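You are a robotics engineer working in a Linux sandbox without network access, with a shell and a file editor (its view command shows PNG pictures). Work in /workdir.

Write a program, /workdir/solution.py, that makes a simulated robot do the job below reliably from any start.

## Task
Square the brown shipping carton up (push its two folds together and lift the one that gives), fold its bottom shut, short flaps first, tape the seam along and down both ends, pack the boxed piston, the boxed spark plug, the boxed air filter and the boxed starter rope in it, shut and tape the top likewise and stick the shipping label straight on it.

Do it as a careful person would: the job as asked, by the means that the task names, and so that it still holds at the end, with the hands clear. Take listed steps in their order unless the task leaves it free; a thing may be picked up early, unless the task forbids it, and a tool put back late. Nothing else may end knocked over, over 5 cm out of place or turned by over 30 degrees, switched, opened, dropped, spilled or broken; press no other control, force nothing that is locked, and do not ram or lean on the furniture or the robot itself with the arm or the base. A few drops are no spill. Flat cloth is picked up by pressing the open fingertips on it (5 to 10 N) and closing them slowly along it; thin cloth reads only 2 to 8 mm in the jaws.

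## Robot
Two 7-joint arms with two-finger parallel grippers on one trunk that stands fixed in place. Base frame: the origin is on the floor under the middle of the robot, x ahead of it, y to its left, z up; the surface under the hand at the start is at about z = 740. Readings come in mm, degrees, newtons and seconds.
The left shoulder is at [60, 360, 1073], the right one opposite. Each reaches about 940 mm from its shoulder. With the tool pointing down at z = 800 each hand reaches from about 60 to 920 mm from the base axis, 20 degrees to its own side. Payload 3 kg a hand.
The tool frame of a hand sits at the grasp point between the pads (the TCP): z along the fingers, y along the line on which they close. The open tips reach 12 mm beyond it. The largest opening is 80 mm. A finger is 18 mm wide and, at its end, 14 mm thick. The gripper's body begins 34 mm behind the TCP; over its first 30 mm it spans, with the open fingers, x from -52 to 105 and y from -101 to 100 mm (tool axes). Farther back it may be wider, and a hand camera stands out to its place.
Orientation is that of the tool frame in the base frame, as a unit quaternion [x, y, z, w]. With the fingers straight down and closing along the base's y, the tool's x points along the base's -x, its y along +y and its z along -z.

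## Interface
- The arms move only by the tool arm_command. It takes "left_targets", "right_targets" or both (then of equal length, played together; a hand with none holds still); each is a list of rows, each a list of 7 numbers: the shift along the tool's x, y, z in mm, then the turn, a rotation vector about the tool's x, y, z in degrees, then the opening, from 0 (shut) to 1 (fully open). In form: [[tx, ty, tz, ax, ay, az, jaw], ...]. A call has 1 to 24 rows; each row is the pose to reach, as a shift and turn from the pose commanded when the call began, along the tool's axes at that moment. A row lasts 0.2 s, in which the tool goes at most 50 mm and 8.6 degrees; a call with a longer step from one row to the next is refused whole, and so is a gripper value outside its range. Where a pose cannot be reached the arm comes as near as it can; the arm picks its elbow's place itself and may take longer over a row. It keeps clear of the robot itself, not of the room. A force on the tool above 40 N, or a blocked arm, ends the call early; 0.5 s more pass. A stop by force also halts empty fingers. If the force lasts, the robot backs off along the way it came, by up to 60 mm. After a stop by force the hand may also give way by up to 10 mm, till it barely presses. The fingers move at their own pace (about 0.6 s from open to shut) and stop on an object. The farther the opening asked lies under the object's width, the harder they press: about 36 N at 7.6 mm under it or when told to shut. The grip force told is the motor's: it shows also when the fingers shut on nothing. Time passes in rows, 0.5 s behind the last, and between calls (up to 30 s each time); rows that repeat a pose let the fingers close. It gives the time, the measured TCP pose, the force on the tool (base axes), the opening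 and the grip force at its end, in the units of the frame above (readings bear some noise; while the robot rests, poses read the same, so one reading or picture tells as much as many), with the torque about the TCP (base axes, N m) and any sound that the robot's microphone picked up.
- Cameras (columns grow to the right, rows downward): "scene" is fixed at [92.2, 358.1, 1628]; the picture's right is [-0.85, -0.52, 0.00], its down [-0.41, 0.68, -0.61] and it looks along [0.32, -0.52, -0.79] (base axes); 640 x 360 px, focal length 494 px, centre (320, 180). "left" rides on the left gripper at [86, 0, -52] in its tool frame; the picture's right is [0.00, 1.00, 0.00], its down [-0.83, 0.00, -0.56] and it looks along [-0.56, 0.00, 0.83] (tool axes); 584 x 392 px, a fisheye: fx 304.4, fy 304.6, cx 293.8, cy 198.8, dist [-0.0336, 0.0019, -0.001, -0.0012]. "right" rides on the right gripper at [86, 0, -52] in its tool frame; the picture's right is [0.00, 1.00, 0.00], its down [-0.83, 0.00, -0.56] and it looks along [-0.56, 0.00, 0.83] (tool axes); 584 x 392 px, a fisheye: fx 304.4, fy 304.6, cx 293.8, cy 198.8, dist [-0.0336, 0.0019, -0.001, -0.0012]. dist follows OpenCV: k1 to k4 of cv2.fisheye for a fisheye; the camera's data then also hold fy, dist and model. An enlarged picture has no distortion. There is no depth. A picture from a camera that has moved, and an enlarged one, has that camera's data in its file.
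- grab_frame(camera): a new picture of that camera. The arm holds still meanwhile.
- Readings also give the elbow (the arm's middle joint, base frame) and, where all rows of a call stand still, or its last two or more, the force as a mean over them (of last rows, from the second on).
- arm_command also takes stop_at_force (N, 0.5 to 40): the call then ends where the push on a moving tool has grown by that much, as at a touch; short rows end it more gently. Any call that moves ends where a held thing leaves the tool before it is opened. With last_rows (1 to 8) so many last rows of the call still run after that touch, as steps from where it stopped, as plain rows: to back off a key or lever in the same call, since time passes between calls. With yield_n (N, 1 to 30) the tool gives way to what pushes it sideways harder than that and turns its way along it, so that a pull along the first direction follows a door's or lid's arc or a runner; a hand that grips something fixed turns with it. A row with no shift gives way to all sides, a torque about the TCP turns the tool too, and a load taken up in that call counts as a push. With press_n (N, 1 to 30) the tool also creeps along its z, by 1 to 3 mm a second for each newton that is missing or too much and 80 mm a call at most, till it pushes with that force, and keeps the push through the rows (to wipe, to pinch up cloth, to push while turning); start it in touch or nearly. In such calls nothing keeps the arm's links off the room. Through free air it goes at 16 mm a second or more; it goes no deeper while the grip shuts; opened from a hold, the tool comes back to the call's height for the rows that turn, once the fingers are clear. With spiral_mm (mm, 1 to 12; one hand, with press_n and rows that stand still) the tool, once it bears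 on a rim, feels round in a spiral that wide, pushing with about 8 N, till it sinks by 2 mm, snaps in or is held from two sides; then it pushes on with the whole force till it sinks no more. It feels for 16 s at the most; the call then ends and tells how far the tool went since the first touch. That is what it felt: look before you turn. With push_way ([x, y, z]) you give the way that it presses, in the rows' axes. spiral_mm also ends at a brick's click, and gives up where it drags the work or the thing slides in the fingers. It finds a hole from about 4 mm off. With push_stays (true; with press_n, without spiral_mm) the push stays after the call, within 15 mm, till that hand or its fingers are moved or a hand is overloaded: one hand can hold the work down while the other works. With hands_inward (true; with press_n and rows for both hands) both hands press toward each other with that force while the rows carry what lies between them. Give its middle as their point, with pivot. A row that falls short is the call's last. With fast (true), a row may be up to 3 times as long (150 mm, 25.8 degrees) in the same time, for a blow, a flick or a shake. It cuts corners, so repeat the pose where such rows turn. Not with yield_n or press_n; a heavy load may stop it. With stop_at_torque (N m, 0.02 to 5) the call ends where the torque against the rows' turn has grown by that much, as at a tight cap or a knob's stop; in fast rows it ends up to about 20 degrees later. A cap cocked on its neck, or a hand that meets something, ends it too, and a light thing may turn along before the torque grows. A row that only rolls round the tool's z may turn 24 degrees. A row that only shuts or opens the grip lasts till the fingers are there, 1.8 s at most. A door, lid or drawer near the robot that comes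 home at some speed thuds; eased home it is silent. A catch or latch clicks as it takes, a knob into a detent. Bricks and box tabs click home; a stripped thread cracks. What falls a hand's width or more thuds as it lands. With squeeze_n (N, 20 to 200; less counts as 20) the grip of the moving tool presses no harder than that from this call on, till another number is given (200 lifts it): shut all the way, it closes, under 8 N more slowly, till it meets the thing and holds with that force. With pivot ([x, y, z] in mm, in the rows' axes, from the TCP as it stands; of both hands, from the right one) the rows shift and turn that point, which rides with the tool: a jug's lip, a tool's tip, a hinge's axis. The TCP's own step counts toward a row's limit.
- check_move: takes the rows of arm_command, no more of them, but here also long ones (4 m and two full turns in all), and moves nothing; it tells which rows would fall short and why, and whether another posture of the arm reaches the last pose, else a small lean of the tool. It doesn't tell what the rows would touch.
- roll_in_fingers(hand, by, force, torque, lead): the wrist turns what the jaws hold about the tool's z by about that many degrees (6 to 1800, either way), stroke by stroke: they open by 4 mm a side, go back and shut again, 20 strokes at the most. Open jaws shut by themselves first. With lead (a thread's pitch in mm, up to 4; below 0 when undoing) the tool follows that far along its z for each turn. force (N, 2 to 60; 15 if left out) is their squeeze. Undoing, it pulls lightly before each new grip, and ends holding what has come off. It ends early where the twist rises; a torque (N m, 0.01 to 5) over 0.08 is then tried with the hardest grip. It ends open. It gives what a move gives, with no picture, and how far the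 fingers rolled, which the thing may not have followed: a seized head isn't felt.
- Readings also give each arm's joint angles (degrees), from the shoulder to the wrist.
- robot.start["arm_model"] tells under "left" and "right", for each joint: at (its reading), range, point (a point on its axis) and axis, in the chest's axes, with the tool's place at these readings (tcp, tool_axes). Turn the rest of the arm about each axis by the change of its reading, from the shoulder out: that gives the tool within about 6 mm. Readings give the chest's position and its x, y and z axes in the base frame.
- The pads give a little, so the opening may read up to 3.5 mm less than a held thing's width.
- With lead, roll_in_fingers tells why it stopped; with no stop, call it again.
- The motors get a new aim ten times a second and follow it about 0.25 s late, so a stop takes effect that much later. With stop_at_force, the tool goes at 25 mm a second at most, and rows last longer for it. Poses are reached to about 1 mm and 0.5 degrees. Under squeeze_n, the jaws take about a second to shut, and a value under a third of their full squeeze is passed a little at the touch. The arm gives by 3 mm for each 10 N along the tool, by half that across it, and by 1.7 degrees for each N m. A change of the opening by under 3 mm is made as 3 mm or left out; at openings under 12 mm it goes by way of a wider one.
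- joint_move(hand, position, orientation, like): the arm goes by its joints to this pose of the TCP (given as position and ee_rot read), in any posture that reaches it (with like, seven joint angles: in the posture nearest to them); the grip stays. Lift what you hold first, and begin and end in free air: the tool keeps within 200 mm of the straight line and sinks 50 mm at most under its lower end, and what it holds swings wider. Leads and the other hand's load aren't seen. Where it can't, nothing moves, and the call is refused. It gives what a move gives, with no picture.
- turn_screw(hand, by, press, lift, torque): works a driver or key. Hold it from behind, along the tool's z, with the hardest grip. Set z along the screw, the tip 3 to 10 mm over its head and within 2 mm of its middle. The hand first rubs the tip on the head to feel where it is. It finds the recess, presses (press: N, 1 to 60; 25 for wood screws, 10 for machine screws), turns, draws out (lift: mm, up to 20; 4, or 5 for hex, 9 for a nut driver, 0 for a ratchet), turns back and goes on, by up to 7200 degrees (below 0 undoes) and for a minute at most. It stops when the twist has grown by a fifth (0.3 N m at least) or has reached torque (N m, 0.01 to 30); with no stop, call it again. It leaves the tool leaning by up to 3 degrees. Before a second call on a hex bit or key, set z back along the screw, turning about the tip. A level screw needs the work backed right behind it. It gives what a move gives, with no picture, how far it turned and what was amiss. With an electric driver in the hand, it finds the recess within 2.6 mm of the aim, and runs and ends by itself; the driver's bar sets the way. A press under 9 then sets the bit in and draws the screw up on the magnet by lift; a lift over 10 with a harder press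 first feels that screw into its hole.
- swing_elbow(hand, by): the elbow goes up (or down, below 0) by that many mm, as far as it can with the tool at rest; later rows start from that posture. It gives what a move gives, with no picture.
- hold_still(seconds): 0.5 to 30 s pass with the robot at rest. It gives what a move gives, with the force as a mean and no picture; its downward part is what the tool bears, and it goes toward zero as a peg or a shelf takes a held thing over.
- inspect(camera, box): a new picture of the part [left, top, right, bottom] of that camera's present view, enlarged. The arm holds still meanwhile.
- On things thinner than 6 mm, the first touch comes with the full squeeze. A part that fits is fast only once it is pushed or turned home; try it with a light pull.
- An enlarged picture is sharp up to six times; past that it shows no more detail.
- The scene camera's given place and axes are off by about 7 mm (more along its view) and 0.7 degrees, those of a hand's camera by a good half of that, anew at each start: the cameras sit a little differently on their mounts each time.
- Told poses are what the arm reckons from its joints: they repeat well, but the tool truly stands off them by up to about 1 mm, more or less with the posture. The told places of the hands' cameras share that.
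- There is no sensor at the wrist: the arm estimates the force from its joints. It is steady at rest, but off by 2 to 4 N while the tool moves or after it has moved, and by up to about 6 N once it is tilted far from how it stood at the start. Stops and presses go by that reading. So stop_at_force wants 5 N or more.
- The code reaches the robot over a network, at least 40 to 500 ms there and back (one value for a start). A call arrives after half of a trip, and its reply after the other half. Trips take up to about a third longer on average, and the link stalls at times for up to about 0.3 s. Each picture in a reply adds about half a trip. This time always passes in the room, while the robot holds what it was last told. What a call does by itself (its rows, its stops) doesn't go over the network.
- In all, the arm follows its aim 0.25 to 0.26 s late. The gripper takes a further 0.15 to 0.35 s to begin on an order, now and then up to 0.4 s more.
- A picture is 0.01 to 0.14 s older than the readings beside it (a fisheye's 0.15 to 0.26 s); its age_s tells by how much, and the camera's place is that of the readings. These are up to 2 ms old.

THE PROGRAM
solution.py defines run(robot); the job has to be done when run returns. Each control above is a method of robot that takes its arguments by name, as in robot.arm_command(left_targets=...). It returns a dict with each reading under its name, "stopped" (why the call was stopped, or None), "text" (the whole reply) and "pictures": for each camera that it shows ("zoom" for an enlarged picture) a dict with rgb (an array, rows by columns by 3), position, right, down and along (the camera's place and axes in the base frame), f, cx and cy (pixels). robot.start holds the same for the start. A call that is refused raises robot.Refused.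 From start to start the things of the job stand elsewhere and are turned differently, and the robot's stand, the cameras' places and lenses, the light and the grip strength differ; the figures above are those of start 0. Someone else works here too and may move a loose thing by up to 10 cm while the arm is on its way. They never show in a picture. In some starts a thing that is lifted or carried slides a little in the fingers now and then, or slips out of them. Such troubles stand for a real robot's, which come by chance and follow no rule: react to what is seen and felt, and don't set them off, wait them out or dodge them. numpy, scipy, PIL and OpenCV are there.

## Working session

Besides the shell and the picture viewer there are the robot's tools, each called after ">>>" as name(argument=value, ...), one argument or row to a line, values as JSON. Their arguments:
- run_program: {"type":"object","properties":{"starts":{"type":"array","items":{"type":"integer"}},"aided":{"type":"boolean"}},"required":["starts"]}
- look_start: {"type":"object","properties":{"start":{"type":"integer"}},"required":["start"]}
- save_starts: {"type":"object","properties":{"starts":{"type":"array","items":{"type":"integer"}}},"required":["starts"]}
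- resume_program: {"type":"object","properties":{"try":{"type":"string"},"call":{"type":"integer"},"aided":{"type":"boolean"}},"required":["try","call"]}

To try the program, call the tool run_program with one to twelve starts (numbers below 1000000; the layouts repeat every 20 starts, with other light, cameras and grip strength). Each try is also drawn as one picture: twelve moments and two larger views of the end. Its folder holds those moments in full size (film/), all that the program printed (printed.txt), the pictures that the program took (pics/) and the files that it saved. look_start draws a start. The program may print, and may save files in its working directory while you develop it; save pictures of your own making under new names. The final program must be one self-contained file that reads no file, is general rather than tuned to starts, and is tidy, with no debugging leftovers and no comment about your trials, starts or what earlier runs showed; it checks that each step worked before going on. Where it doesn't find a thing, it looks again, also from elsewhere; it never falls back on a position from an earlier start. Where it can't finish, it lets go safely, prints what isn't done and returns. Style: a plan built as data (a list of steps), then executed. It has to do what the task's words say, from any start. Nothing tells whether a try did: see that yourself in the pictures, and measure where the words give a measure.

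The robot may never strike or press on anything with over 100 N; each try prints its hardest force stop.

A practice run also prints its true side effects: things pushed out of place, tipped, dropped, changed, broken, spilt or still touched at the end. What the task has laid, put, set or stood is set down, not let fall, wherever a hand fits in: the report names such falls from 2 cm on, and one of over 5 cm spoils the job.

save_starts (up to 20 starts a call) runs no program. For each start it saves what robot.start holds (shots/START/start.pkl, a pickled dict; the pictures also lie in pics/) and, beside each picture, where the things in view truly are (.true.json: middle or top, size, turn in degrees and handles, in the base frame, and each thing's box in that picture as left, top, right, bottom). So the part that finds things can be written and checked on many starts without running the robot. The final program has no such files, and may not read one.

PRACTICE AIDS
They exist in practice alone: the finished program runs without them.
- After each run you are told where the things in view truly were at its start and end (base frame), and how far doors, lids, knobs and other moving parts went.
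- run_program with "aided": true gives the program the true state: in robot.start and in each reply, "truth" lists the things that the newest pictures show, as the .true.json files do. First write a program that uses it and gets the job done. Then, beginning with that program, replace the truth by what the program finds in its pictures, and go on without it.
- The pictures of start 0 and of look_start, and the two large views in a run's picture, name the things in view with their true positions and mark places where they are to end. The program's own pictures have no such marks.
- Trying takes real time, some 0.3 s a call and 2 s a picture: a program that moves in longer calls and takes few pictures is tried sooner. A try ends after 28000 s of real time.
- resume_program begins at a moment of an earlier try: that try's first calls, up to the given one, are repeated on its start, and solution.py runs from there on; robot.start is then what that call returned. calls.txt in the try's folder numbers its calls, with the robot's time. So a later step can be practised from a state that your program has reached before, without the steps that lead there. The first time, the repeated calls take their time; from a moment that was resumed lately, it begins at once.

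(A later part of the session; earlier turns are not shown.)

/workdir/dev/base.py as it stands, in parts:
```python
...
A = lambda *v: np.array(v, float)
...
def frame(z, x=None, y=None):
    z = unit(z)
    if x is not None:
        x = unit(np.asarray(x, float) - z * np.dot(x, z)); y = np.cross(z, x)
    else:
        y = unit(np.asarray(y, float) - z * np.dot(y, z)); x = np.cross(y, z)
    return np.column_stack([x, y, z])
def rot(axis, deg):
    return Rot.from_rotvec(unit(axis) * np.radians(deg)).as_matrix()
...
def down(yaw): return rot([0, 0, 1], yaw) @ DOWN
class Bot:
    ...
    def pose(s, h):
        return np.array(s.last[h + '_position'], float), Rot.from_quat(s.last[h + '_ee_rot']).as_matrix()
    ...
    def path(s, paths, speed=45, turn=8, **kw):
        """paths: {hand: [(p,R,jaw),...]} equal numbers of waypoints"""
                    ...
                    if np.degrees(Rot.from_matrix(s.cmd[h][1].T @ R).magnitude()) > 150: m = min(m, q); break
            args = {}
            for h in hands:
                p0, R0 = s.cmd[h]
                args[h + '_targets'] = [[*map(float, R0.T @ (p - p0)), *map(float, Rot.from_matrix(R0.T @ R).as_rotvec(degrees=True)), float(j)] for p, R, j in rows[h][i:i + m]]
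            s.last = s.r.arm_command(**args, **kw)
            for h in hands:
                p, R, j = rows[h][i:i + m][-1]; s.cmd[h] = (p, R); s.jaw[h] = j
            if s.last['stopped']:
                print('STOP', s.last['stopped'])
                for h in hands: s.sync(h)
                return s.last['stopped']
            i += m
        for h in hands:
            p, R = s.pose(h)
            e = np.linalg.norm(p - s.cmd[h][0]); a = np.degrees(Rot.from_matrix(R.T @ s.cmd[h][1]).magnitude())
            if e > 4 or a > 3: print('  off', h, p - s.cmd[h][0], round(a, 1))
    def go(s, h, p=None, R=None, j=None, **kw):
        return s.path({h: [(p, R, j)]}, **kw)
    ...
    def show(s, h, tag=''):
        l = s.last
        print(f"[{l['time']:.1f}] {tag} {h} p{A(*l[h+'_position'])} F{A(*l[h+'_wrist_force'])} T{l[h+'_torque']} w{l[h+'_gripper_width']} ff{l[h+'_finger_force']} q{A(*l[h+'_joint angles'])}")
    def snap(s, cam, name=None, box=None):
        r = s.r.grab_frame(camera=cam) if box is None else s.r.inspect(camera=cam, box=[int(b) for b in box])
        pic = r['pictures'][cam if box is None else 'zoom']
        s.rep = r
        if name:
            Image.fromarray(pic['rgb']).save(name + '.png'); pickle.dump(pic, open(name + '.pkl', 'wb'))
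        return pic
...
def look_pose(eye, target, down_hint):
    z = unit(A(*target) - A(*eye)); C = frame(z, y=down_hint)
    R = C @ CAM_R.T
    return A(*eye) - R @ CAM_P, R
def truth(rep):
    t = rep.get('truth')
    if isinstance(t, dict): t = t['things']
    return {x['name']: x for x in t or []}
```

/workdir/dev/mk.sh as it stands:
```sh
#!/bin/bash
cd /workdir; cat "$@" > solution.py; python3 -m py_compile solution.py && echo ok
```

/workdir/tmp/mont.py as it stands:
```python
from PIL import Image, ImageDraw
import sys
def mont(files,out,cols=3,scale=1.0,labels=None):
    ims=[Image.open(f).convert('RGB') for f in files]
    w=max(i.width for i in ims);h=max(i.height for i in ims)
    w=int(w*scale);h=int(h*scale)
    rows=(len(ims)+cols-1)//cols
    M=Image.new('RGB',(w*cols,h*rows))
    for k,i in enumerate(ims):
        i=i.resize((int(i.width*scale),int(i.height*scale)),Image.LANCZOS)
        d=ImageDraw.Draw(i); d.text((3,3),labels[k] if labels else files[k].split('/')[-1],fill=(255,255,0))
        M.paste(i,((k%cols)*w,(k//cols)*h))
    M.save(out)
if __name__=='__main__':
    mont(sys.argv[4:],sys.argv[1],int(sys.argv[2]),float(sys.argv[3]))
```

View /workdir/tmp/a.png

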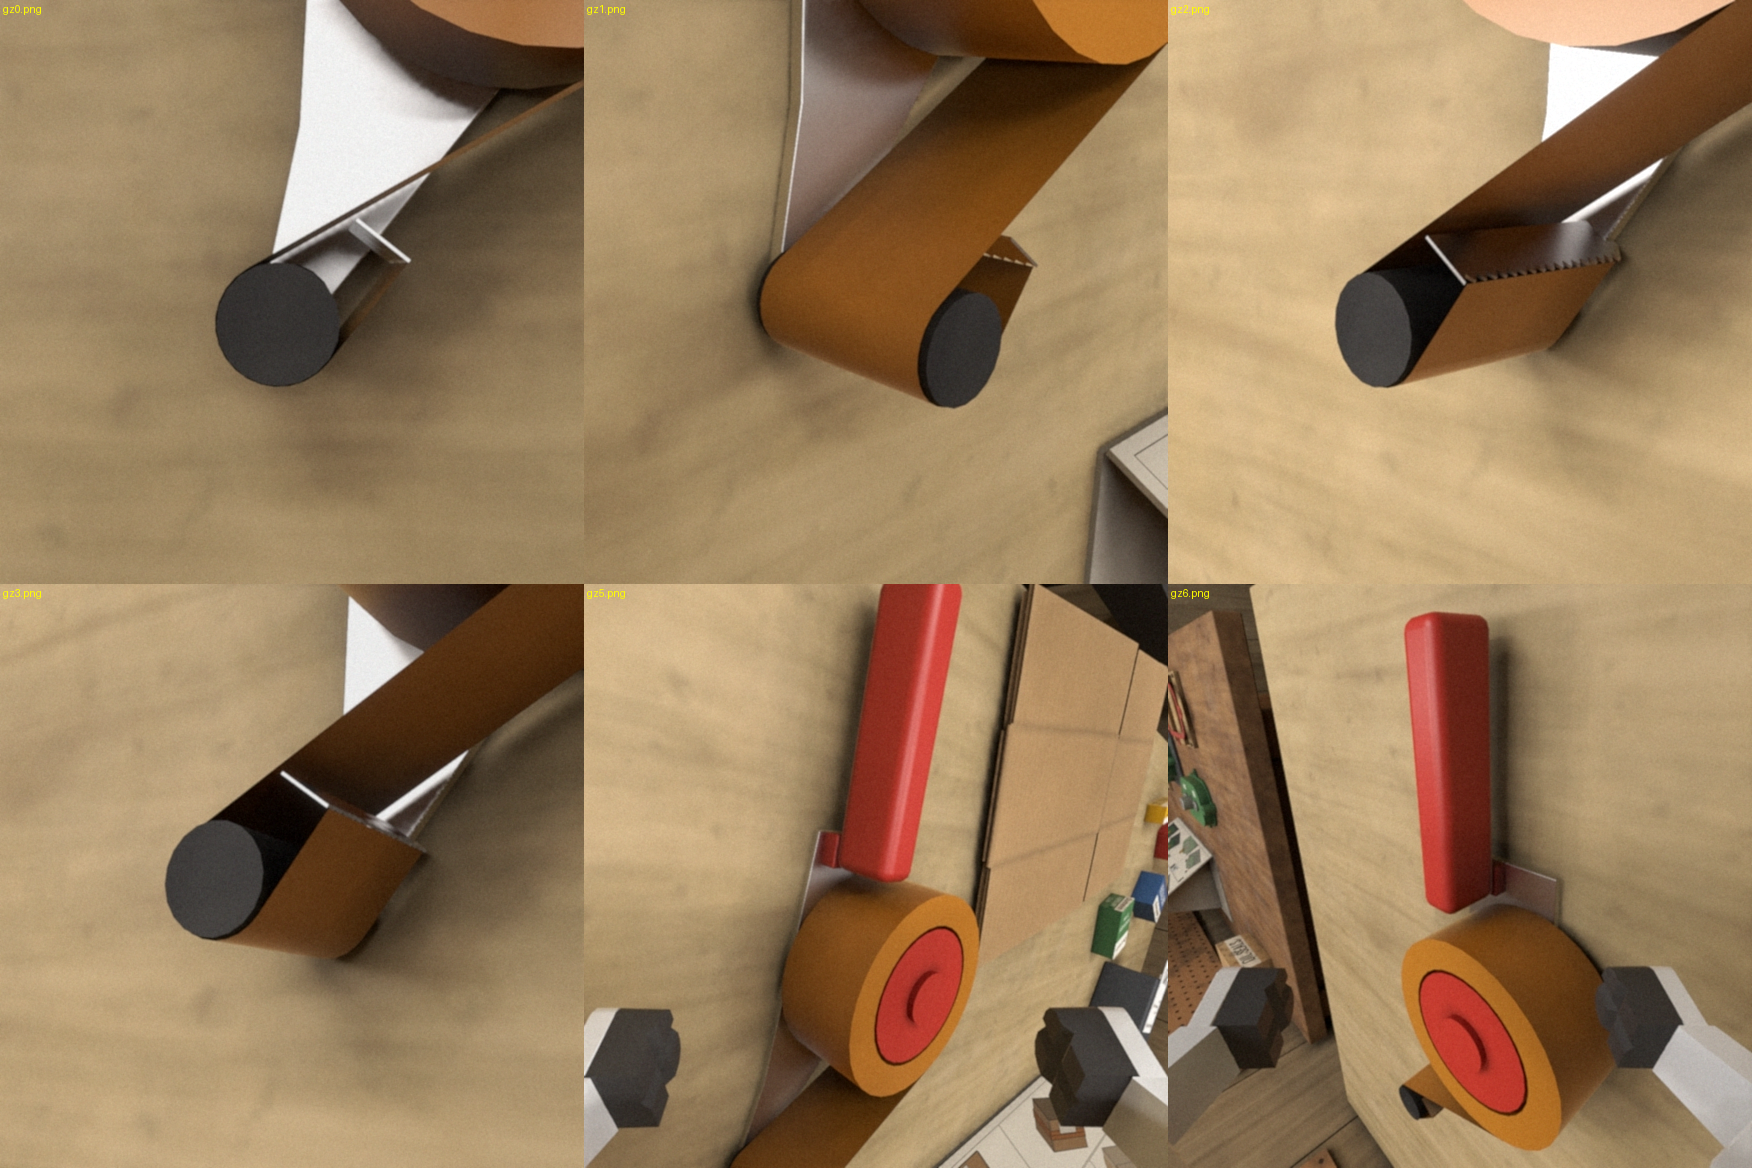

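```bash
cd /workdir; pip list 2>/dev/null | head -30; cat > dev/geo.py <<'E'
import numpy as np, pickle, cv2
from PIL import Image
np.set_printoptions(precision=1, suppress=True, linewidth=200)
def ray(pic, u, v):
    u = np.asarray(u, float); v = np.asarray(v, float)
    x = (u - pic['cx']) / pic['f']; y = (v - pic['cy']) / pic.get('fy', pic['f'])
    if pic.get('dist') is not None:
        rd = np.hypot(x, y); th = rd.copy(); k = pic['dist']
        for _ in range(6): th = rd / (1 + k[0]*th**2 + k[1]*th**4 + k[2]*th**6 + k[3]*th**8)
        s = np.sin(th) / np.maximum(rd, 1e-9); x, y, z = x*s, y*s, np.cos(th)
    else: z = np.ones_like(x)
    return x[..., None]*pic['right'] + y[..., None]*pic['down'] + z[..., None]*pic['along']
def onz(pic, u, v, z):
    d = ray(pic, u, v); return pic['position'] + d * ((z - pic['position'][2]) / d[..., 2])[..., None]
def proj(pic, P):
    d = np.asarray(P, float) - pic['position']; x, y, z = d @ pic['right'], d @ pic['down'], d @ pic['along']
    if pic.get('dist') is not None:
        r = np.hypot(x, y); th = np.arctan2(r, z); k = pic['dist']
        s = th * (1 + k[0]*th**2 + k[1]*th**4 + k[2]*th**6 + k[3]*th**8) / np.maximum(r, 1e-9)
    else: s = 1 / z
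    return np.stack([pic['cx'] + pic['f']*x*s, pic['cy'] + pic.get('fy', pic['f'])*y*s], -1)
def tri(obs):
    M = np.zeros((3,3)); b = np.zeros(3)
    for pic,u,v in obs:
        d = ray(pic,u,v); d/=np.linalg.norm(d); Q = np.eye(3)-np.outer(d,d); M+=Q; b+=Q@pic['position']
    return np.linalg.solve(M,b)
L = lambda f: pickle.load(open(f,'rb'))
E
python3 - <<'E'
import sys; sys.path.insert(0,'dev')
from geo import *
g=[L(f'runs/004_start1/gz{i}.pkl') for i in range(7)]
print('roller top',tri([(g[0],278,324),(g[1],960-584,348),(g[2],1373-1168,329),(g[3],215,880-584)]))
print('blade tip',tri([(g[0],409,261),(g[1],1036-584,265),(g[2],1466-1168,283),(g[3],329,807-584)]))
print('blade root',tri([(g[0],357,221),(g[2],1427-1168,237),(g[3],282,773-584)]))
print('roller', onz(g[0],[216,340,278,278],[324,324,262,386],795))
z0=L('runs/003_start1/gun_top_z0.pkl'); z1=L('runs/003_start1/gun_top_z1.pkl')
print('roll',onz(z1,[179,486,333,333],[212,212,60,364],794))
print('hub',onz(z1,[228,437,333,333],[212,212,109,317],795))
print('roller',onz(z1,[176],[512],795))
print('handle',onz(z0,[1378-1168,1435-1168,1392-1168,1448-1168,1406-1168,1420-1168],[150,150,475,475,133,489],783))
print('plate',onz(z0,[1388-1168,1519-1168],[451,449],742))
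print('edge',onz(z0,[10,500],[35,31],740))
t=L('runs/003_start1/gun_top.pkl'); print('corner',onz(t,[666-584],[57],740))
l=L('runs/003_start1/leaf.pkl'); print('far',onz(l,[55,540],[221,221],740), 'leaf',onz(l,[160,437],[131,138],740))
f=L('runs/003_start1/feeder.pkl'); print('left edge',onz(f,[1050-584,1050-584],[100,280],740))
f=L('runs/003_start1/feeder_z.pkl'); print('label',onz(f,np.array([1373,1590,1499,1269])-1168,np.array([696,771,1104,1055])-584,815))
print('feeder',onz(f,np.array([1272,1616,1175])-1168,np.array([777,880,1125])-584,812), onz(f,np.array([1313,1600])-1168,np.array([761,850])-584,812))
print('handle 3d',tri([(z0,1406-1168,140),(g[6],1452-1168,618-584)]))
E
```

```text
roller top [ 635.3 -547.1  794.7]
blade tip [ 623.3 -521.6  794.5]
blade root [ 615.3 -532.3  793.5]
roller [[ 635.2 -559.5  795. ]
 [ 635.2 -535.6  795. ]
 [ 623.2 -547.5  795. ]
 [ 647.2 -547.6  795. ]]
roll [[ 526.8 -544.8  794. ]
 [ 526.7 -437.4  794. ]
 [ 473.7 -491.1  794. ]
 [ 580.8 -490.8  794. ]]
hub [[ 526.6 -527.6  795. ]
 [ 526.6 -454.8  795. ]
 [ 490.6 -491.1  795. ]
 [ 563.7 -490.9  795. ]]
roller [[ 633.7 -546.4  795. ]]
handle [[ 346.2 -535.5  783. ]
 [ 346.1 -514.6  783. ]
 [ 465.3 -530.8  783. ]
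 [ 465.2 -509.8  783. ]
 [ 340.  -525.2  783. ]
 [ 470.5 -520.3  783. ]]
plate [[ 453.2 -535.7  742. ]
 [ 452.3 -479.9  742. ]]
edge [[ 280.1 -623.   740. ]
 [ 278.2 -418.2  740. ]]
corner [[ 282.5 -824.1  740. ]]
far [[ 985.2 -811.9  740. ]
 [ 980.2  458.7  740. ]] leaf [[ 740.2 -390.4  740. ]
 [ 750.7   30.3  740. ]]
left edge [[502.8 465.8 740. ]
 [777.7 473.4 740. ]]
label [[595.3 149.7 815. ]
 [615.6 221.4 815. ]
 [723.8 191.3 815. ]
 [703.  119.  815. ]]
feeder [[620.4 120.1 812. ]
 [651.6 233.  812. ]
 [722.8  92.3 812. ]] [[615.2 132.1 812. ]
 [641.5 226.9 812. ]]
handle 3d [ 339.  -525.3  767.7]
```

```bash
cd /workdir; cat > dev/e3.py <<'E'
def run(robot):
    b = Bot(robot)
    T = A(450, 130, 1130)
    p, R = look_pose([450, -250, 1170], T + A(0, 0, 40), [0, 0, -1])
    print(p, R)
    b.go('right', A(450, -250, 1100)); b.go('right', p, R); b.show('right')
    for i, yaw in enumerate([0, 90, -90]):
        b.go('left', T, down(yaw), 1 if i != 2 else 0); b.show('left')
        pic = b.snap('right', f'h{i}', [160, 70, 430, 300]); pickle.dump(b.pose('left'), open(f'hp{i}.pkl', 'wb'))
    b.go('left', A(950, 300, 1130), down(0)); print(b.last['text'], b.last['stopped'])
E
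dev/mk.sh dev/base.py dev/e3.py
```

```text
ok
```

>>> run_program(
  starts=[13],
)

```text
start 13: the program ran to its end; ended at 21 s after 10 calls; force stops 0; side effects: none; picture: runs/005_start13/film.png
truly, at the start (base frame, mm): brown shipping carton middle [580.0, -95.0, 742.0], turned -90.0 degrees; boxed piston middle [519.0, 248.0, 768.0], turned -150.0 degrees; brown shipping carton inside top [535.0, -95.0, 828.0], turned -90.0 degrees; boxed spark plug middle [625.0, 142.0, 753.0], turned -115.0 degrees; boxed air filter middle [640.0, 289.0, 757.0], turned -136.0 degrees; boxed starter rope middle [502.0, 122.0, 755.0], turned 109.0 degrees; shipping label middle [720.0, 150.0, 815.0], turned -90.0 degrees; brown shipping carton back wall middle [580.0, -265.0, 752.0], turned to 178.0 degrees (shut 90.0, open 0.0); brown shipping carton back bottom flap middle [486.0, -265.0, 752.0], turned to 0.0 degrees (shut 90.0, open 0.0); brown shipping carton front bottom flap middle [486.0, -95.0, 742.0], turned to 0.0 degrees (shut 90.0, open 0.0); brown shipping carton back top flap middle [674.0, -265.0, 752.0], turned to 0.0 degrees (shut 90.0, open 0.0); brown shipping carton left wall middle [580.0, -60.0, 749.0], turned to 2.0 degrees (shut 90.0, open 0.0); brown shipping carton left bottom flap middle [490.0, -60.0, 749.0], turned to 0.0 degrees (shut 90.0, open 0.0); label feeder middle [746.0, 150.0, 777.0], turned -90.0 degrees; brown shipping carton front top flap middle [674.0, -95.0, 742.0], turned to 0.0 degrees (shut 90.0, open 0.0); brown shipping carton left top flap middle [670.0, -60.0, 749.0], turned to 0.0 degrees (shut 90.0, open 0.0)
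truly, at the end (base frame, mm): brown shipping carton middle [580.0, -95.0, 742.0], turned -90.0 degrees; boxed piston middle [519.0, 248.0, 768.0], turned -150.0 degrees; brown shipping carton inside top [535.0, -95.0, 828.0], turned -90.0 degrees; boxed spark plug middle [625.0, 142.0, 753.0], turned -115.0 degrees; boxed air filter middle [640.0, 289.0, 757.0], turned -136.0 degrees; boxed starter rope middle [502.0, 122.0, 755.0], turned 109.0 degrees; shipping label middle [720.0, 150.0, 815.0], turned -90.0 degrees; label feeder middle [746.0, 150.0, 777.0], turned -90.0 degrees; brown shipping carton back bottom flap middle [486.0, -265.0, 752.0], turned to 0.0 degrees (shut 90.0, open 0.0); brown shipping carton front bottom flap middle [486.0, -95.0, 742.0], turned to 0.0 degrees (shut 90.0, open 0.0); brown shipping carton left bottom flap middle [490.0, -60.0, 749.0], turned to 0.0 degrees (shut 90.0, open 0.0); brown shipping carton back wall middle [580.0, -265.0, 752.0], turned to 178.0 degrees (shut 90.0, open 0.0); brown shipping carton left wall middle [580.0, -60.0, 749.0], turned to 2.0 degrees (shut 90.0, open 0.0); brown shipping carton left top flap middle [670.0, -60.0, 749.0], turned to 0.0 degrees (shut 90.0, open 0.0)
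truly, parts that move: brown shipping carton back wall turns from 90 (shut) to 0 (open) degrees: 178 at the start, 178 to 178 on the way, 178 at the end; brown shipping carton back bottom flap turns from 90 (shut) to 0 (open) degrees: 0 at the start, 0 to 0 on the way, 0 at the end; brown shipping carton front bottom flap turns from 90 (shut) to 0 (open) degrees: 0 at the start, 0 to 0 on the way, 0 at the end; brown shipping carton back top flap turns from 90 (shut) to 0 (open) degrees: 0 at the start, 0 to 0 on the way, 0 at the end; brown shipping carton left wall turns from 90 (shut) to 0 (open) degrees: 2 at the start, 2 to 2 on the way, 2 at the end; brown shipping carton left bottom flap turns from 90 (shut) to 0 (open) degrees: 0 at the start, 0 to 0 on the way, 0 at the end; brown shipping carton front top flap turns from 90 (shut) to 0 (open) degrees: 0 at the start, 0 to 0 on the way, 0 at the end; brown shipping carton left top flap turns from 90 (shut) to 0 (open) degrees: 0 at the start, 0 to 0 on the way, 0 at the end
[ 450.  -158.7 1128.1] [[ 0.   1.   0. ]
 [-0.6  0.   0.8]
 [ 0.8  0.   0.6]]
[5.5]  right p[ 450.6 -158.5 1127.5] F[ 0.8 -0.4 -2. ] T[0.2, 0.23, -0.27] w80.0 ff0.0 q[ 11.    3.7 -13.  150.3 105.5 121.7  31.2]
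[7.5]  left p[ 449.9  130.4 1129.9] F[4.1 2.6 0.4] T[-0.24, 0.41, -0.34] w80.0 ff0.1 q[ 13.8 -19.5  15.1 129.9   5.1  68.9  26.4]
[11.1]  left p[ 449.7  128.9 1129.3] F[3.1 1.1 0.5] T[-0.16, 0.34, -0.17] w80.0 ff0.1 q[  0.7 -21.   26.8 129.6   9.8  69.7 112.7]
[17.7]  left p[ 449.5  129.8 1129.9] F[2.3 2.  1.5] T[-0.25, 0.2, -0.14] w0.0 ff17.0 q[ 25.8 -18.7   4.3 129.8   1.4  68.9 -60.8]
  off left [-140.5  -47.9   -0.2] 25.2
time: 21.1
left_position: [809.5, 252.1, 1129.8]
left_ee_rot: [0.218, 0.976, 0.0, 0.001]
left_wrist_force: [4.3, 1.8, 0.5]
left_torque: [-0.16, 0.43, -0.25]
left_gripper_width: 0.0
left_finger_force: 17.1
left_joint angles: [10.1, 51.6, -5.6, 31.0, 4.4, 97.4, -18.0]
left_elbow: [355.1, 316.1, 1205.0]
left hand out of reach, approached as far as the arm can: row 9 (row 9: the arm is stretched; short by 17.0 mm and 3.0 degrees)
right_position: [450.4, -158.6, 1128.1]
right_ee_rot: [-0.332, -0.331, -0.624, 0.625]
right_wrist_force: [1.2, 0.4, -1.6]
right_torque: [0.14, 0.2, -0.16]
right_gripper_width: 80.0
right_finger_force: 0.0
right_joint angles: [10.9, 3.6, -13.0, 150.4, 105.3, 121.7, 31.2]
right_elbow: [162.0, -359.0, 1383.1]
left joints allow a turn about the tool's z of: [190.0, -140.0]
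chest position: [0.3, -0.0, 1072.8]
chest axes: [[1.0, 0.0, -0.0002], [0.0, 1.0, -0.0001], [0.0002, 0.0001, 1.0]] None
```

```bash
cd /workdir; python3 - <<'E'
import sys; sys.path.insert(0,'dev')
from geo import *
out=[]
for i in range(3):
    pic=L(f'runs/005_start13/h{i}.pkl'); p,R=L(f'runs/005_start13/hp{i}.pkl')
    ax=R[:,0] if i==0 else R[:,1]
    a=np.arange(-150,150,0.5); z=np.arange(-220,30,0.5)
    P=p+a[None,:,None]*ax+z[:,None,None]*R[:,2]
    uv=proj(pic,P).astype(np.float32)
    im=cv2.remap(pic['rgb'],uv[...,0],uv[...,1],cv2.INTER_LINEAR)
    for t in range(-150,150,50): cv2.line(im,(2*(t+150),0),(2*(t+150),500),(0,255,0),1); cv2.putText(im,str(t),(2*(t+150)+2,12),0,0.4,(255,255,0))
    for t in range(-200,30,50): cv2.line(im,(0,2*(t+220)),(600,2*(t+220)),(0,255,0),1); cv2.putText(im,str(t),(2,2*(t+220)-2),0,0.4,(255,255,0))
    out.append(im)
Image.fromarray(np.hstack(out)).save('tmp/a.png')
E
```

```text
(no output)
```

View /workdir/tmp/a.png

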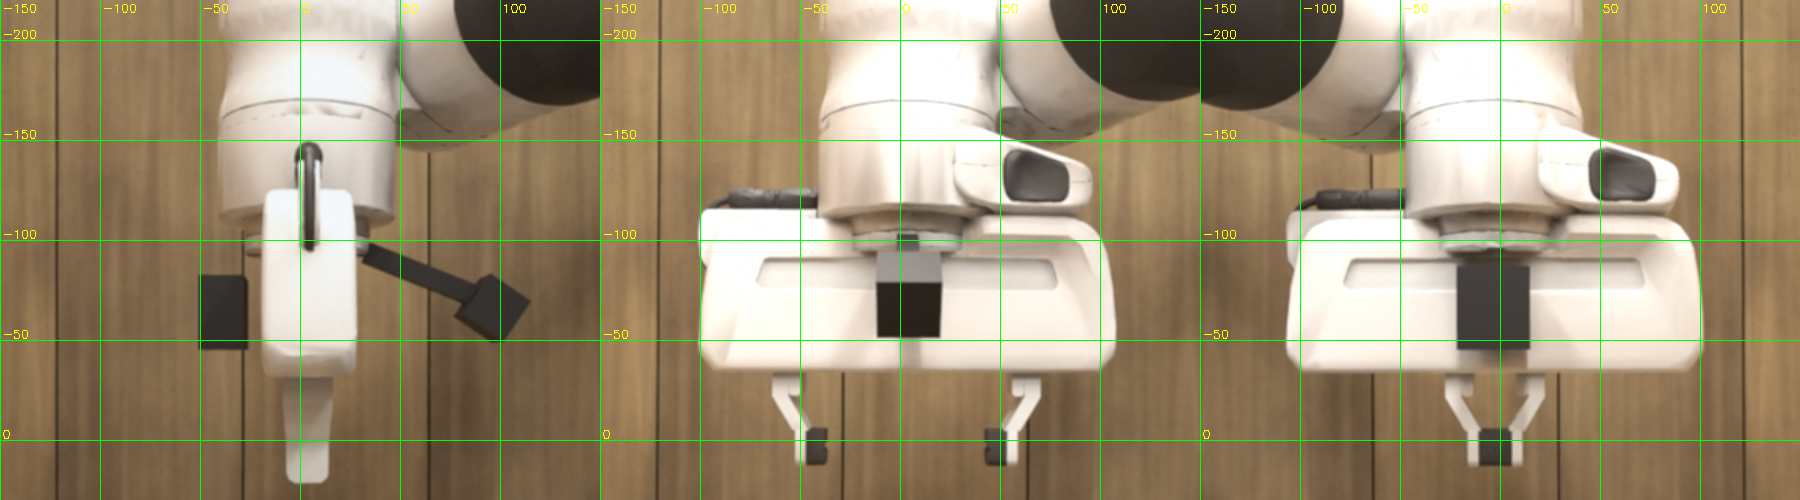

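```bash
cd /workdir; python3 - <<'E'
import re
s=open('dev/base.py').read()
s=s.replace("""            if s.last['stopped']:
                print('STOP', s.last['stopped'])""","""            if 'out of reach' in s.last['text'] and not s.last['stopped']:
                s.last['stopped'] = [l for l in s.last['text'].split('\\n') if 'out of reach' in l][0]
            for l in s.last['text'].split('\\n'):
                if ('sound' in l or 'heard' in l or ':' not in l) and l: print('   >', l)
            if s.last['stopped']:
                print('STOP', s.last['stopped'])""")
s+='''
X, Y, Z = np.eye(3)
def tr(b, cam='scene', name=None, box=None):
    b.snap(cam, name, box); T = truth(b.rep); b.T = T
    c = T.get('brown shipping carton')
    print('   T', (c['centre'], c['yaw'], c['tilt']) if c else None, {''.join(w[:2] for w in n.split()[3:]): t['now'] for n, t in T.items() if 'now' in t})
    return T
'''
open('dev/base.py','w').write(s)
E
cat > dev/e4.py <<'E'
def run(robot):
    b = Bot(robot)
    c = A(580, -95, 742); u = -Y
    Lf = c - 120 * u; Rf = c + 290 * u
    RL = frame(-Z, x=u); RR = frame(-Z, x=-u)
    pl = Lf - 18 * u; pr = Rf + 18 * u
    b.path({'left': [(A(pl[0], pl[1] + 100, 950), RL, .6), (A(*pl[:2], 800), RL, .6), (A(*pl[:2], 755), RL, .6)], 'right': [(A(*pr[:2], 950), RR, .6), (A(*pr[:2], 800), RR, .6), (A(*pr[:2], 755), RR, .6)]})
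    b.show('left'); b.show('right'); tr(b, 'right', 's0'); b.snap('left', 'l0')
    b.go('left', b.cmd['left'][0] + 8 * u); b.show('left')
    b.go('right', b.cmd['right'][0] - 25 * u, stop_at_force=6); b.show('left'); b.show('right'); print(b.last['text'])
    tr(b, 'right', 's1')
    p0 = b.cmd['right'][0].copy()
    for th in [4, 7, 10, 15, 20, 25, 30, 35]:
        t = np.radians(th)
        b.go('right', p0 - u * 170 * (1 - np.cos(t)) + Z * 170 * (np.sin(t) - np.sin(np.radians(2))), speed=5); b.show('left', th); b.show('right', th)
        tr(b, 'right', f's{th}')
E
dev/mk.sh dev/base.py dev/e4.py
```

```text
ok
```

>>> run_program(
  starts=[13],
  aided=true,
)

```text
start 13: the program ran to its end; ended at 22 s after 22 calls; force stops 1, the hardest at 40 N; side effects: parcel back is still touched; parcel left is still touched; picture: runs/006_start13/film.png
truly, at the start (base frame, mm): brown shipping carton middle [580.0, -95.0, 742.0], turned -90.0 degrees; boxed piston middle [519.0, 248.0, 768.0], turned -150.0 degrees; brown shipping carton inside top [535.0, -95.0, 828.0], turned -90.0 degrees; boxed spark plug middle [625.0, 142.0, 753.0], turned -115.0 degrees; boxed air filter middle [640.0, 289.0, 757.0], turned -136.0 degrees; boxed starter rope middle [502.0, 122.0, 755.0], turned 109.0 degrees; shipping label middle [720.0, 150.0, 815.0], turned -90.0 degrees; brown shipping carton back wall middle [580.0, -265.0, 752.0], turned to 178.0 degrees (shut 90.0, open 0.0); brown shipping carton back bottom flap middle [486.0, -265.0, 752.0], turned to 0.0 degrees (shut 90.0, open 0.0); brown shipping carton front bottom flap middle [486.0, -95.0, 742.0], turned to 0.0 degrees (shut 90.0, open 0.0); brown shipping carton back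 top flap middle [674.0, -265.0, 752.0], turned to 0.0 degrees (shut 90.0, open 0.0); brown shipping carton left wall middle [580.0, -60.0, 749.0], turned to 2.0 degrees (shut 90.0, open 0.0); brown shipping carton left bottom flap middle [490.0, -60.0, 749.0], turned to 0.0 degrees (shut 90.0, open 0.0); label feeder middle [746.0, 150.0, 777.0], turned -90.0 degrees; brown shipping carton front top flap middle [674.0, -95.0, 742.0], turned to 0.0 degrees (shut 90.0, open 0.0); brown shipping carton left top flap middle [670.0, -60.0, 749.0], turned to 0.0 degrees (shut 90.0, open 0.0)
truly, at the end (base frame, mm): boxed piston middle [519.0, 248.0, 768.0], turned -150.0 degrees; brown shipping carton inside top [537.0, -90.0, 828.0], turned -90.0 degrees; boxed spark plug middle [625.0, 142.0, 753.0], turned -115.0 degrees; boxed air filter middle [640.0, 289.0, 757.0], turned -136.0 degrees; boxed starter rope middle [502.0, 122.0, 755.0], turned 109.0 degrees; shipping label middle [720.0, 150.0, 815.0], turned -90.0 degrees; brown shipping carton left wall middle [581.0, -41.0, 790.0], turned to 32.1 degrees (shut 90.0, open 0.0); brown shipping carton left bottom flap middle [491.0, -41.0, 790.0], turned to 0.0 degrees (shut 90.0, open 0.0); brown shipping carton left top flap middle [671.0, -41.0, 790.0], turned to 0.0 degrees (shut 90.0, open 0.0); brown shipping carton back wall middle [581.0, -234.0, 836.0], turned to 147.9 degrees (shut 90.0, open 0.0); brown shipping carton right bottom flap middle [491.0, -283.0, 787.0], turned to -0.0 degrees (shut 90.0, open 0.0); brown shipping carton back bottom flap middle [487.0, -234.0, 836.0], turned to 0.0 degrees (shut 90.0, open 0.0); brown shipping carton front bottom flap middle [487.0, -90.0, 742.0], turned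 to 0.0 degrees (shut 90.0, open 0.0); brown shipping carton back top flap middle [675.0, -234.0, 836.0], turned to 0.0 degrees (shut 90.0, open 0.0); brown shipping carton front top flap middle [675.0, -90.0, 742.0], turned to 0.0 degrees (shut 90.0, open 0.0); red tape gun middle [594.0, -506.0, 769.0], turned 2.0 degrees
truly, parts that move: brown shipping carton back wall turns from 90 (shut) to 0 (open) degrees: 178 at the start, 147.9 to 178 on the way, 147.9 at the end; brown shipping carton back bottom flap turns from 90 (shut) to 0 (open) degrees: 0 at the start, 0 to 0 on the way, 0 at the end; brown shipping carton front bottom flap turns from 90 (shut) to 0 (open) degrees: 0 at the start, 0 to 0 on the way, 0 at the end; brown shipping carton back top flap turns from 90 (shut) to 0 (open) degrees: 0 at the start, 0 to 0 on the way, 0 at the end; brown shipping carton left wall turns from 90 (shut) to 0 (open) degrees: 2 at the start, 2 to 32.1 on the way, 32.1 at the end; brown shipping carton left bottom flap turns from 90 (shut) to 0 (open) degrees: 0 at the start, 0 to 0 on the way, 0 at the end; brown shipping carton front top flap turns from 90 (shut) to 0 (open) degrees: 0 at the start, 0 to 0 on the way, 0 at the end; brown shipping carton left top flap turns from 90 (shut) to 0 (open) degrees: 0 at the start, 0 to 0 on the way, 0 at the end
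{'lewa': 2.0, 'lebofl': 0.0, 'bawa': 178.0, 'letofl': 0.0, 'frbofl': 0.0, 'babofl': 0.0, 'batofl': 0.0, 'frtofl': 0.0}
[12.8] 10 left p[578.7  38.  753.3] F[3.1 6.1 0.4] T[-0.3, 0.29, -0.07] w48.0 ff0.8 q[ 41.9  41.3  -9.6 110.4  12.5  30.  113.7]
[12.8] 10 right p[ 579.4 -389.2  778.4] F[-1.9 -3.3 -2.2] T[-0.16, -0.24, -0.07] w48.0 ff0.0 q[  1.6  27.6  -4.1 131.5   5.7  21.3  82.7]
   T None {'lewa': 2.0, 'lebofl': 0.0, 'bawa': 178.0, 'letofl': 0.0, 'frbofl': 0.0, 'babofl': 0.0, 'frtofl': 0.0, 'batofl': 0.0}
[14.6] 15 left p[579.   38.9 753.3] F[3.2 7.4 0.4] T[-0.27, 0.27, -0.09] w48.0 ff0.5 q[ 41.8  41.3  -9.7 110.4  12.5  30.  113.7]
[14.6] 15 right p[ 578.8 -387.2  792.8] F[-1.  -4.8 -2.6] T[-0.22, -0.25, -0.03] w48.0 ff0.2 q[  2.3  25.4  -4.6 132.2   5.3  23.   83.3]
   T None {'lewa': 2.0, 'lebofl': 0.0, 'bawa': 178.0, 'letofl': 0.0, 'frbofl': 0.0, 'babofl': 0.0, 'frtofl': 0.0, 'batofl': 0.0}
[16.3] 20 left p[579.   40.4 753.2] F[ 2.5 10.   1.1] T[-0.22, 0.21, -0.12] w48.0 ff0.1 q[ 41.8  41.3  -9.7 110.5  12.5  30.  113.6]
[16.3] 20 right p[ 578.9 -384.2  806.9] F[-1.2 -8.1 -1.8] T[-0.13, -0.31, 0.0] w48.0 ff0.0 q[  2.9  23.3  -5.1 132.6   4.9  24.6  84. ]
   T None {'lewa': 2.1, 'lebofl': 0.0, 'bawa': 177.9, 'letofl': 0.0, 'frbofl': 0.0, 'babofl': 0.0, 'frtofl': 0.0, 'batofl': 0.0}
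[18.1] 25 left p[579.3  42.  753.1] F[ 3.5 12.6  1.2] T[-0.1, 0.27, -0.18] w48.0 ff0.1 q[ 41.7  41.2  -9.8 110.7  12.4  30.  113.5]
[18.1] 25 right p[ 579.7 -378.9  821.7] F[-0.9 -9.3 -0.6] T[-0.12, -0.08, 0.0] w48.0 ff0.2 q[  3.8  21.2  -5.4 132.8   4.4  26.5  85. ]
   T None {'lewa': 12.7, 'lebofl': 0.0, 'bawa': 167.3, 'letofl': 0.0, 'frbofl': 0.0, 'babofl': 0.0, 'frtofl': 0.0, 'batofl': 0.0}
[20.0] 30 left p[579.   39.2 753.2] F[3.1 7.7 0.5] T[-0.23, 0.21, -0.13] w48.0 ff0.0 q[ 41.9  41.3  -9.7 110.5  12.5  30.  113.7]
[20.0] 30 right p[ 579.5 -370.7  833.9] F[-1.9 -5.5 -1.6] T[0.01, -0.28, -0.13] w48.1 ff0.6 q[  4.6  19.4  -5.4 133.1   4.1  28.   85.9]
   T None {'lewa': 27.0, 'lebofl': 0.0, 'letofl': 0.0, 'bawa': 153.0, 'babofl': 0.0, 'frbofl': 0.0, 'batofl': 0.0, 'frtofl': 0.0}
[21.8] 35 left p[579.3  40.  752.8] F[2.3 9.5 0.6] T[-0.5, 0.02, -0.12] w48.0 ff0.1 q[ 41.5  41.2  -9.4 110.7  12.8  29.5 113.2]
[21.8] 35 right p[ 579.3 -363.1  847.2] F[-0.9 -8.9  0.9] T[0.03, -0.15, 0.02] w48.1 ff0.1 q[  5.5  17.6  -5.5 133.2   3.5  29.7  87.2]
   T None {'lewa': 32.1, 'lebofl': 0.0, 'letofl': 0.0, 'bawa': 147.9, 'babofl': 0.0, 'frbofl': 0.0, 'batofl': 0.0, 'frtofl': 0.0}
```

```bash
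cd /workdir/runs/006_start13; cut -c1-170 printed.txt | head -48;  python3 ../../tmp/mont.py ../../tmp/a.png 3 1.0 s0.png l0.png s1.png s10.png s25.png s35.png
```

```text
STOP stopped in row 18 (left hand): the force on the tool passed its limit at 40 N (the readings are from after the stop); the commanded pose is now the measured one
[4.6]  left p[577.8  43.4 753.4] F[ 4.   0.2 -0.4] T[-0.01, 0.36, 0.07] w48.0 ff0.1 q[ 40.1  40.7  -8.2 111.5  10.8  29.2 114.5]
[4.6]  right p[ 578.9 -402.9  754.9] F[-1.1 -0.5 -1. ] T[0.07, -0.17, -0.11] w48.0 ff0.0 q[ -0.7  31.3  -3.3 130.3   6.1  19.   80.9]
   T ([580.0, -95.0, 742.0], -90.0, 0) {'lewa': 2.0, 'lebofl': 0.0, 'bawa': 178.0, 'letofl': 0.0, 'frbofl': 0.0, 'babofl': 0.0, 'batofl': 0.0, 'frtofl': 0.0}
[6.4]  left p[578.6  35.8 753.3] F[2.9 1.7 1.6] T[-0.07, 0.22, -0.03] w48.0 ff0.0 q[ 42.   41.4  -9.6 110.2  12.6  30.1 114. ]
STOP stopped in row 1 (right hand): the force on the tool changed by as much as was asked; the commanded pose now lies on the row's line, as far along as the tool got
[8.0]  left p[578.7  36.8 753.4] F[3.3 3.5 0.6] T[-0.33, 0.32, -0.05] w48.0 ff0.1 q[ 41.9  41.3  -9.6 110.3  12.5  30.  113.8]
[8.0]  right p[ 578.7 -391.3  754.5] F[-0.8  0.4 -0.9] T[-0.06, -0.03, -0.11] w48.0 ff0.0 q[  0.7  31.2  -3.4 130.4   6.2  18.9  82.1]
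time: 8.0
left_position: [578.7, 36.8, 753.4]
left_ee_rot: [0.708, -0.706, -0.006, 0.0]
left_wrist_force: [3.3, 3.5, 0.6]
left_torque: [-0.33, 0.32, -0.05]
left_gripper_width: 48.0
left_finger_force: 0.1
left_joint angles: [41.9, 41.3, -9.6, 110.3, 12.5, 30.0, 113.8]
left_elbow: [270.0, 189.9, 1257.0]
right_position: [578.7, -391.3, 754.5]
right_ee_rot: [0.708, 0.707, -0.001, -0.005]
right_wrist_force: [-0.8, 0.4, -0.9]
right_torque: [-0.06, -0.03, -0.11]
right_gripper_width: 48.0
right_finger_force: 0.0
right_joint angles: [0.7, 31.2, -3.4, 130.4, 6.2, 18.9, 82.1]
right_elbow: [294.1, -362.1, 1300.1]
right joints allow a turn about the tool's z of: [70.0, -340.0]
chest position: [0.1, -0.2, 1072.8]
chest axes: [[1.0, 0.0, 0.0], [0.0, 1.0, 0.0001], [0.0, -0.0001, 1.0]]
stops so far: 1, the hardest at 40 N
stopped in row 1 (right hand): the force on the tool changed by as much as was asked; the commanded pose now lies on the row's line, as far along as the tool got
   T None {'lewa': 2.0, 'lebofl': 0.0, 'bawa': 178.0, 'letofl': 0.0, 'frbofl': 0.0, 'babofl': 0.0, 'batofl': 0.0, 'frtofl': 0.0}
[9.6] 4 left p[578.6  37.2 753.3] F[3.3 3.7 0.4] T[-0.34, 0.3, -0.04] w48.0 ff0.0 q[ 41.9  41.3  -9.6 110.4  12.6  30.  113.8]
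[9.6] 4 right p[ 578.7 -390.9  760.6] F[-1.6  0.3 -2. ] T[-0.09, -0.18, -0.1] w48.0 ff0.0 q[  0.9  30.3  -3.5 130.7   6.1  19.5  82.2]
   T None {'lewa': 2.0, 'lebofl': 0.0, 'bawa': 178.0, 'letofl': 0.0, 'frbofl': 0.0, 'babofl': 0.0, 'batofl': 0.0, 'frtofl': 0.0}
[11.2] 7 left p[578.6  37.5 753.3] F[3.5 4.7 0.3] T[-0.3, 0.33, -0.04] w48.0 ff0.6 q[ 41.9  41.3  -9.6 110.4  12.6  30.  113.7]
[11.2] 7 right p[ 579.  -390.   768.9] F[-1.  -1.6 -1.4] T[-0.16, -0.02, -0.16] w48.0 ff0.2 q[  1.2  29.1  -3.8 131.    5.9  20.5  82.4]
   T None {'lewa': 2.0, 'lebofl': 0.0, 'bawa': 178.0, 'letofl': 0.0, 'frbofl': 0.0, 'babofl': 0.0, 'batofl': 0.0, 'frtofl': 0.0}
[12.8] 10 left p[578.7  38.  753.3] F[3.1 6.1 0.4] T[-0.3, 0.29, -0.07] w48.0 ff0.8 q[ 41.9  41.3  -9.6 110.4  12.5  30.  113.7]
[12.8] 10 right p[ 579.4 -389.2  778.4] F[-1.9 -3.3 -2.2] T[-0.16, -0.24, -0.07] w48.0 ff0.0 q[  1.6  27.6  -4.1 131.5   5.7  21.3  82.7]
   T None {'lewa': 2.0, 'lebofl': 0.0, 'bawa': 178.0, 'letofl': 0.0, 'frbofl': 0.0, 'babofl': 0.0, 'frtofl': 0.0, 'batofl': 0.0}
[14.6] 15 left p[579.   38.9 753.3] F[3.2 7.4 0.4] T[-0.27, 0.27, -0.09] w48.0 ff0.5 q[ 41.8  41.3  -9.7 110.4  12.5  30.  113.7]
[14.6] 15 right p[ 578.8 -387.2  792.8] F[-1.  -4.8 -2.6] T[-0.22, -0.25, -0.03] w48.0 ff0.2 q[  2.3  25.4  -4.6 132.2   5.3  23.   83.3]
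   T None {'lewa': 2.0, 'lebofl': 0.0, 'bawa': 178.0, 'letofl': 0.0, 'frbofl': 0.0, 'babofl': 0.0, 'frtofl': 0.0, 'batofl': 0.0}
[16.3] 20 left p[579.   40.4 753.2] F[ 2.5 10.   1.1] T[-0.22, 0.21, -0.12] w48.0 ff0.1 q[ 41.8  41.3  -9.7 110.5  12.5  30.  113.6]
[16.3] 20 right p[ 578.9 -384.2  806.9] F[-1.2 -8.1 -1.8] T[-0.13, -0.31, 0.0] w48.0 ff0.0 q[  2.9  23.3  -5.1 132.6   4.9  24.6  84. ]
   T None {'lewa': 2.1, 'lebofl': 0.0, 'bawa': 177.9, 'letofl': 0.0, 'frbofl': 0.0, 'babofl': 0.0, 'frtofl': 0.0, 'batofl': 0.0}
[18.1] 25 left p[579.3  42.  753.1] F[ 3.5 12.6  1.2] T[-0.1, 0.27, -0.18] w48.0 ff0.1 q[ 41.7  41.2  -9.8 110.7  12.4  30.  113.5]
[18.1] 25 right p[ 579.7 -378.9  821.7] F[-0.9 -9.3 -0.6] T[-0.12, -0.08, 0.0] w48.0 ff0.2 q[  3.8  21.2  -5.4 132.8   4.4  26.5  85. ]
```

View /workdir/tmp/a.png

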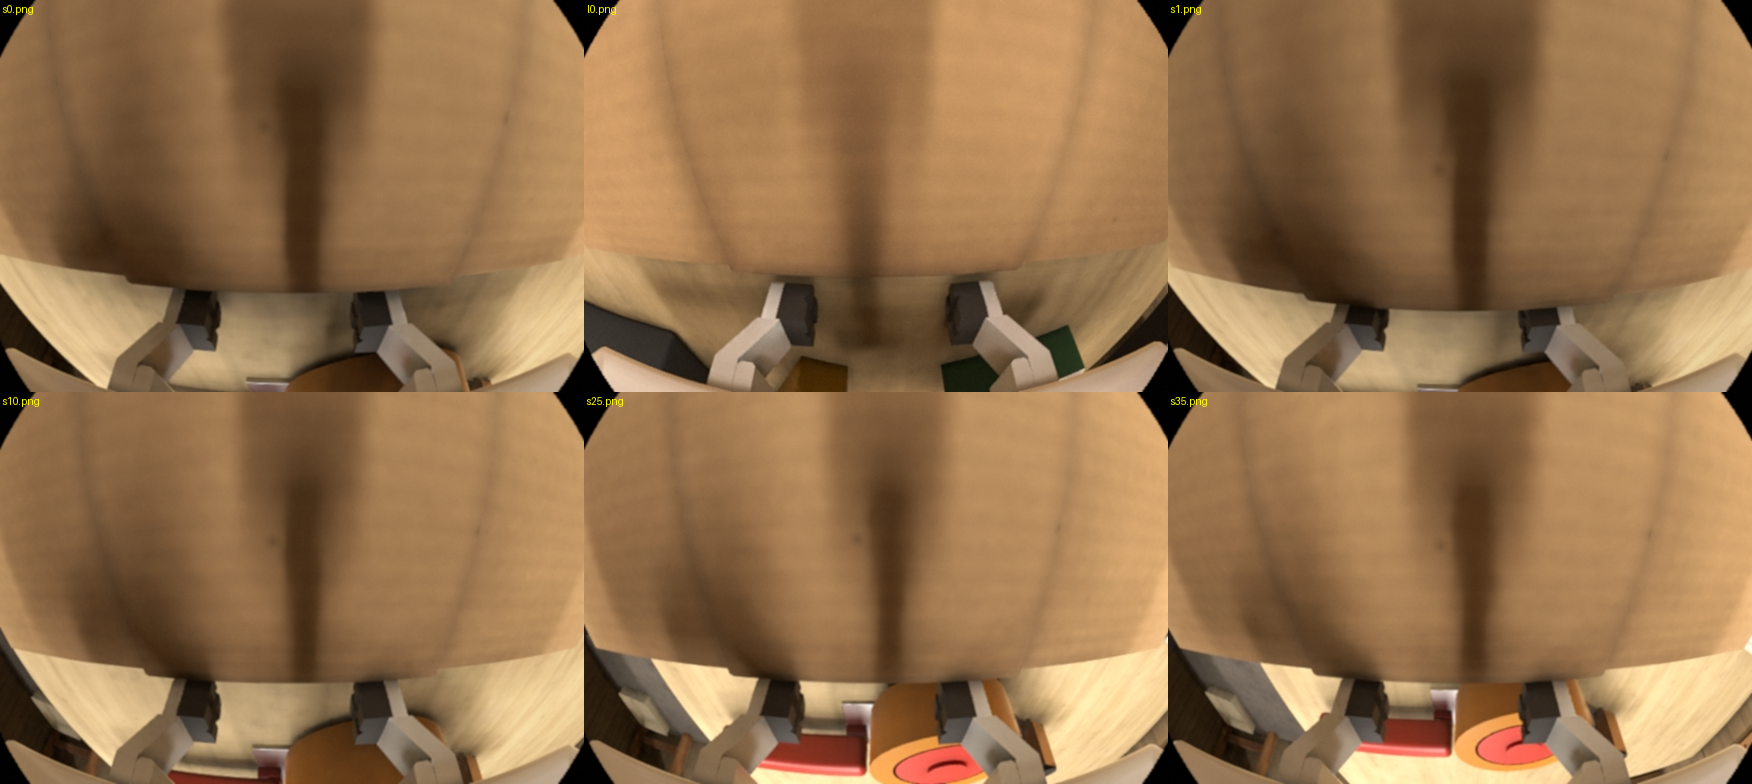

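```bash
cd /workdir; cat > dev/e5.py <<'E'
def run(robot):
    b = Bot(robot)
    c = A(580, -95, 742); u = -Y; w = X
    Lf = c - 120 * u; Rf = c + 290 * u
    RL = frame(-Z, x=-u); RR = frame(-Z, x=-u)
    pl = Lf - 18 * u; pr = Rf + 18 * u
    b.path({'left': [(A(pl[0], pl[1] + 100, 950), RL, .6), (A(*pl[:2], 900), RL, .6), (A(*pl[:2], 790), RL, .6)], 'right': [(A(*pr[:2], 950), RR, .6), (A(*pr[:2], 900), RR, .6), (A(*pr[:2], 790), RR, .6)]})
    b.path({'left': [(A(*pl[:2], 756), RL, .6)], 'right': [(A(*pr[:2], 756), RR, .6)]}, speed=8)
    b.show('left'); b.show('right')
    def poses(th, s, tilt, sq):
        t = np.radians(th); L = Lf + s * u
        Rl = rot(w, -tilt) @ RL
        edge = A(L[0], L[1], 744) - 1 * u
        pL = edge - Rl @ A(-7.5, 0, 12)
        pR = L + u * (240 + 170 * np.cos(t) + 8 - sq) + Z * (8 + 170 * np.sin(t))
        return (pL, Rl, .6), (pR, RR, .6)
    for k, (th, s, tilt, sq) in enumerate([(2, 0, 0, 0), (2, 0, 0, 10), (10, 0, 0, 10), (20, 10, 0, 8), (30, 20, 0, 5), (45, 50, 5, 2), (60, 85, 12, 0), (75, 110, 26, 0), (85, 120, 33, 0)]):
        l, r = poses(th, s, tilt, sq)
        b.path({'left': [l], 'right': [r]}, speed=6, turn=2); b.show('left', th); b.show('right', th)
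        tr(b, 'scene', f's{k}')
    b.go('right', b.cmd['right'][0] + 60 * u, speed=5); tr(b, 'scene', 's9')
    b.go('right', b.cmd['right'][0] + 60 * Z, speed=20); tr(b, 'scene', 's10')
    robot.hold_still(seconds=10); tr(b, 'scene', 's11')
E
dev/mk.sh dev/base.py dev/e5.py
```

```text
ok
```

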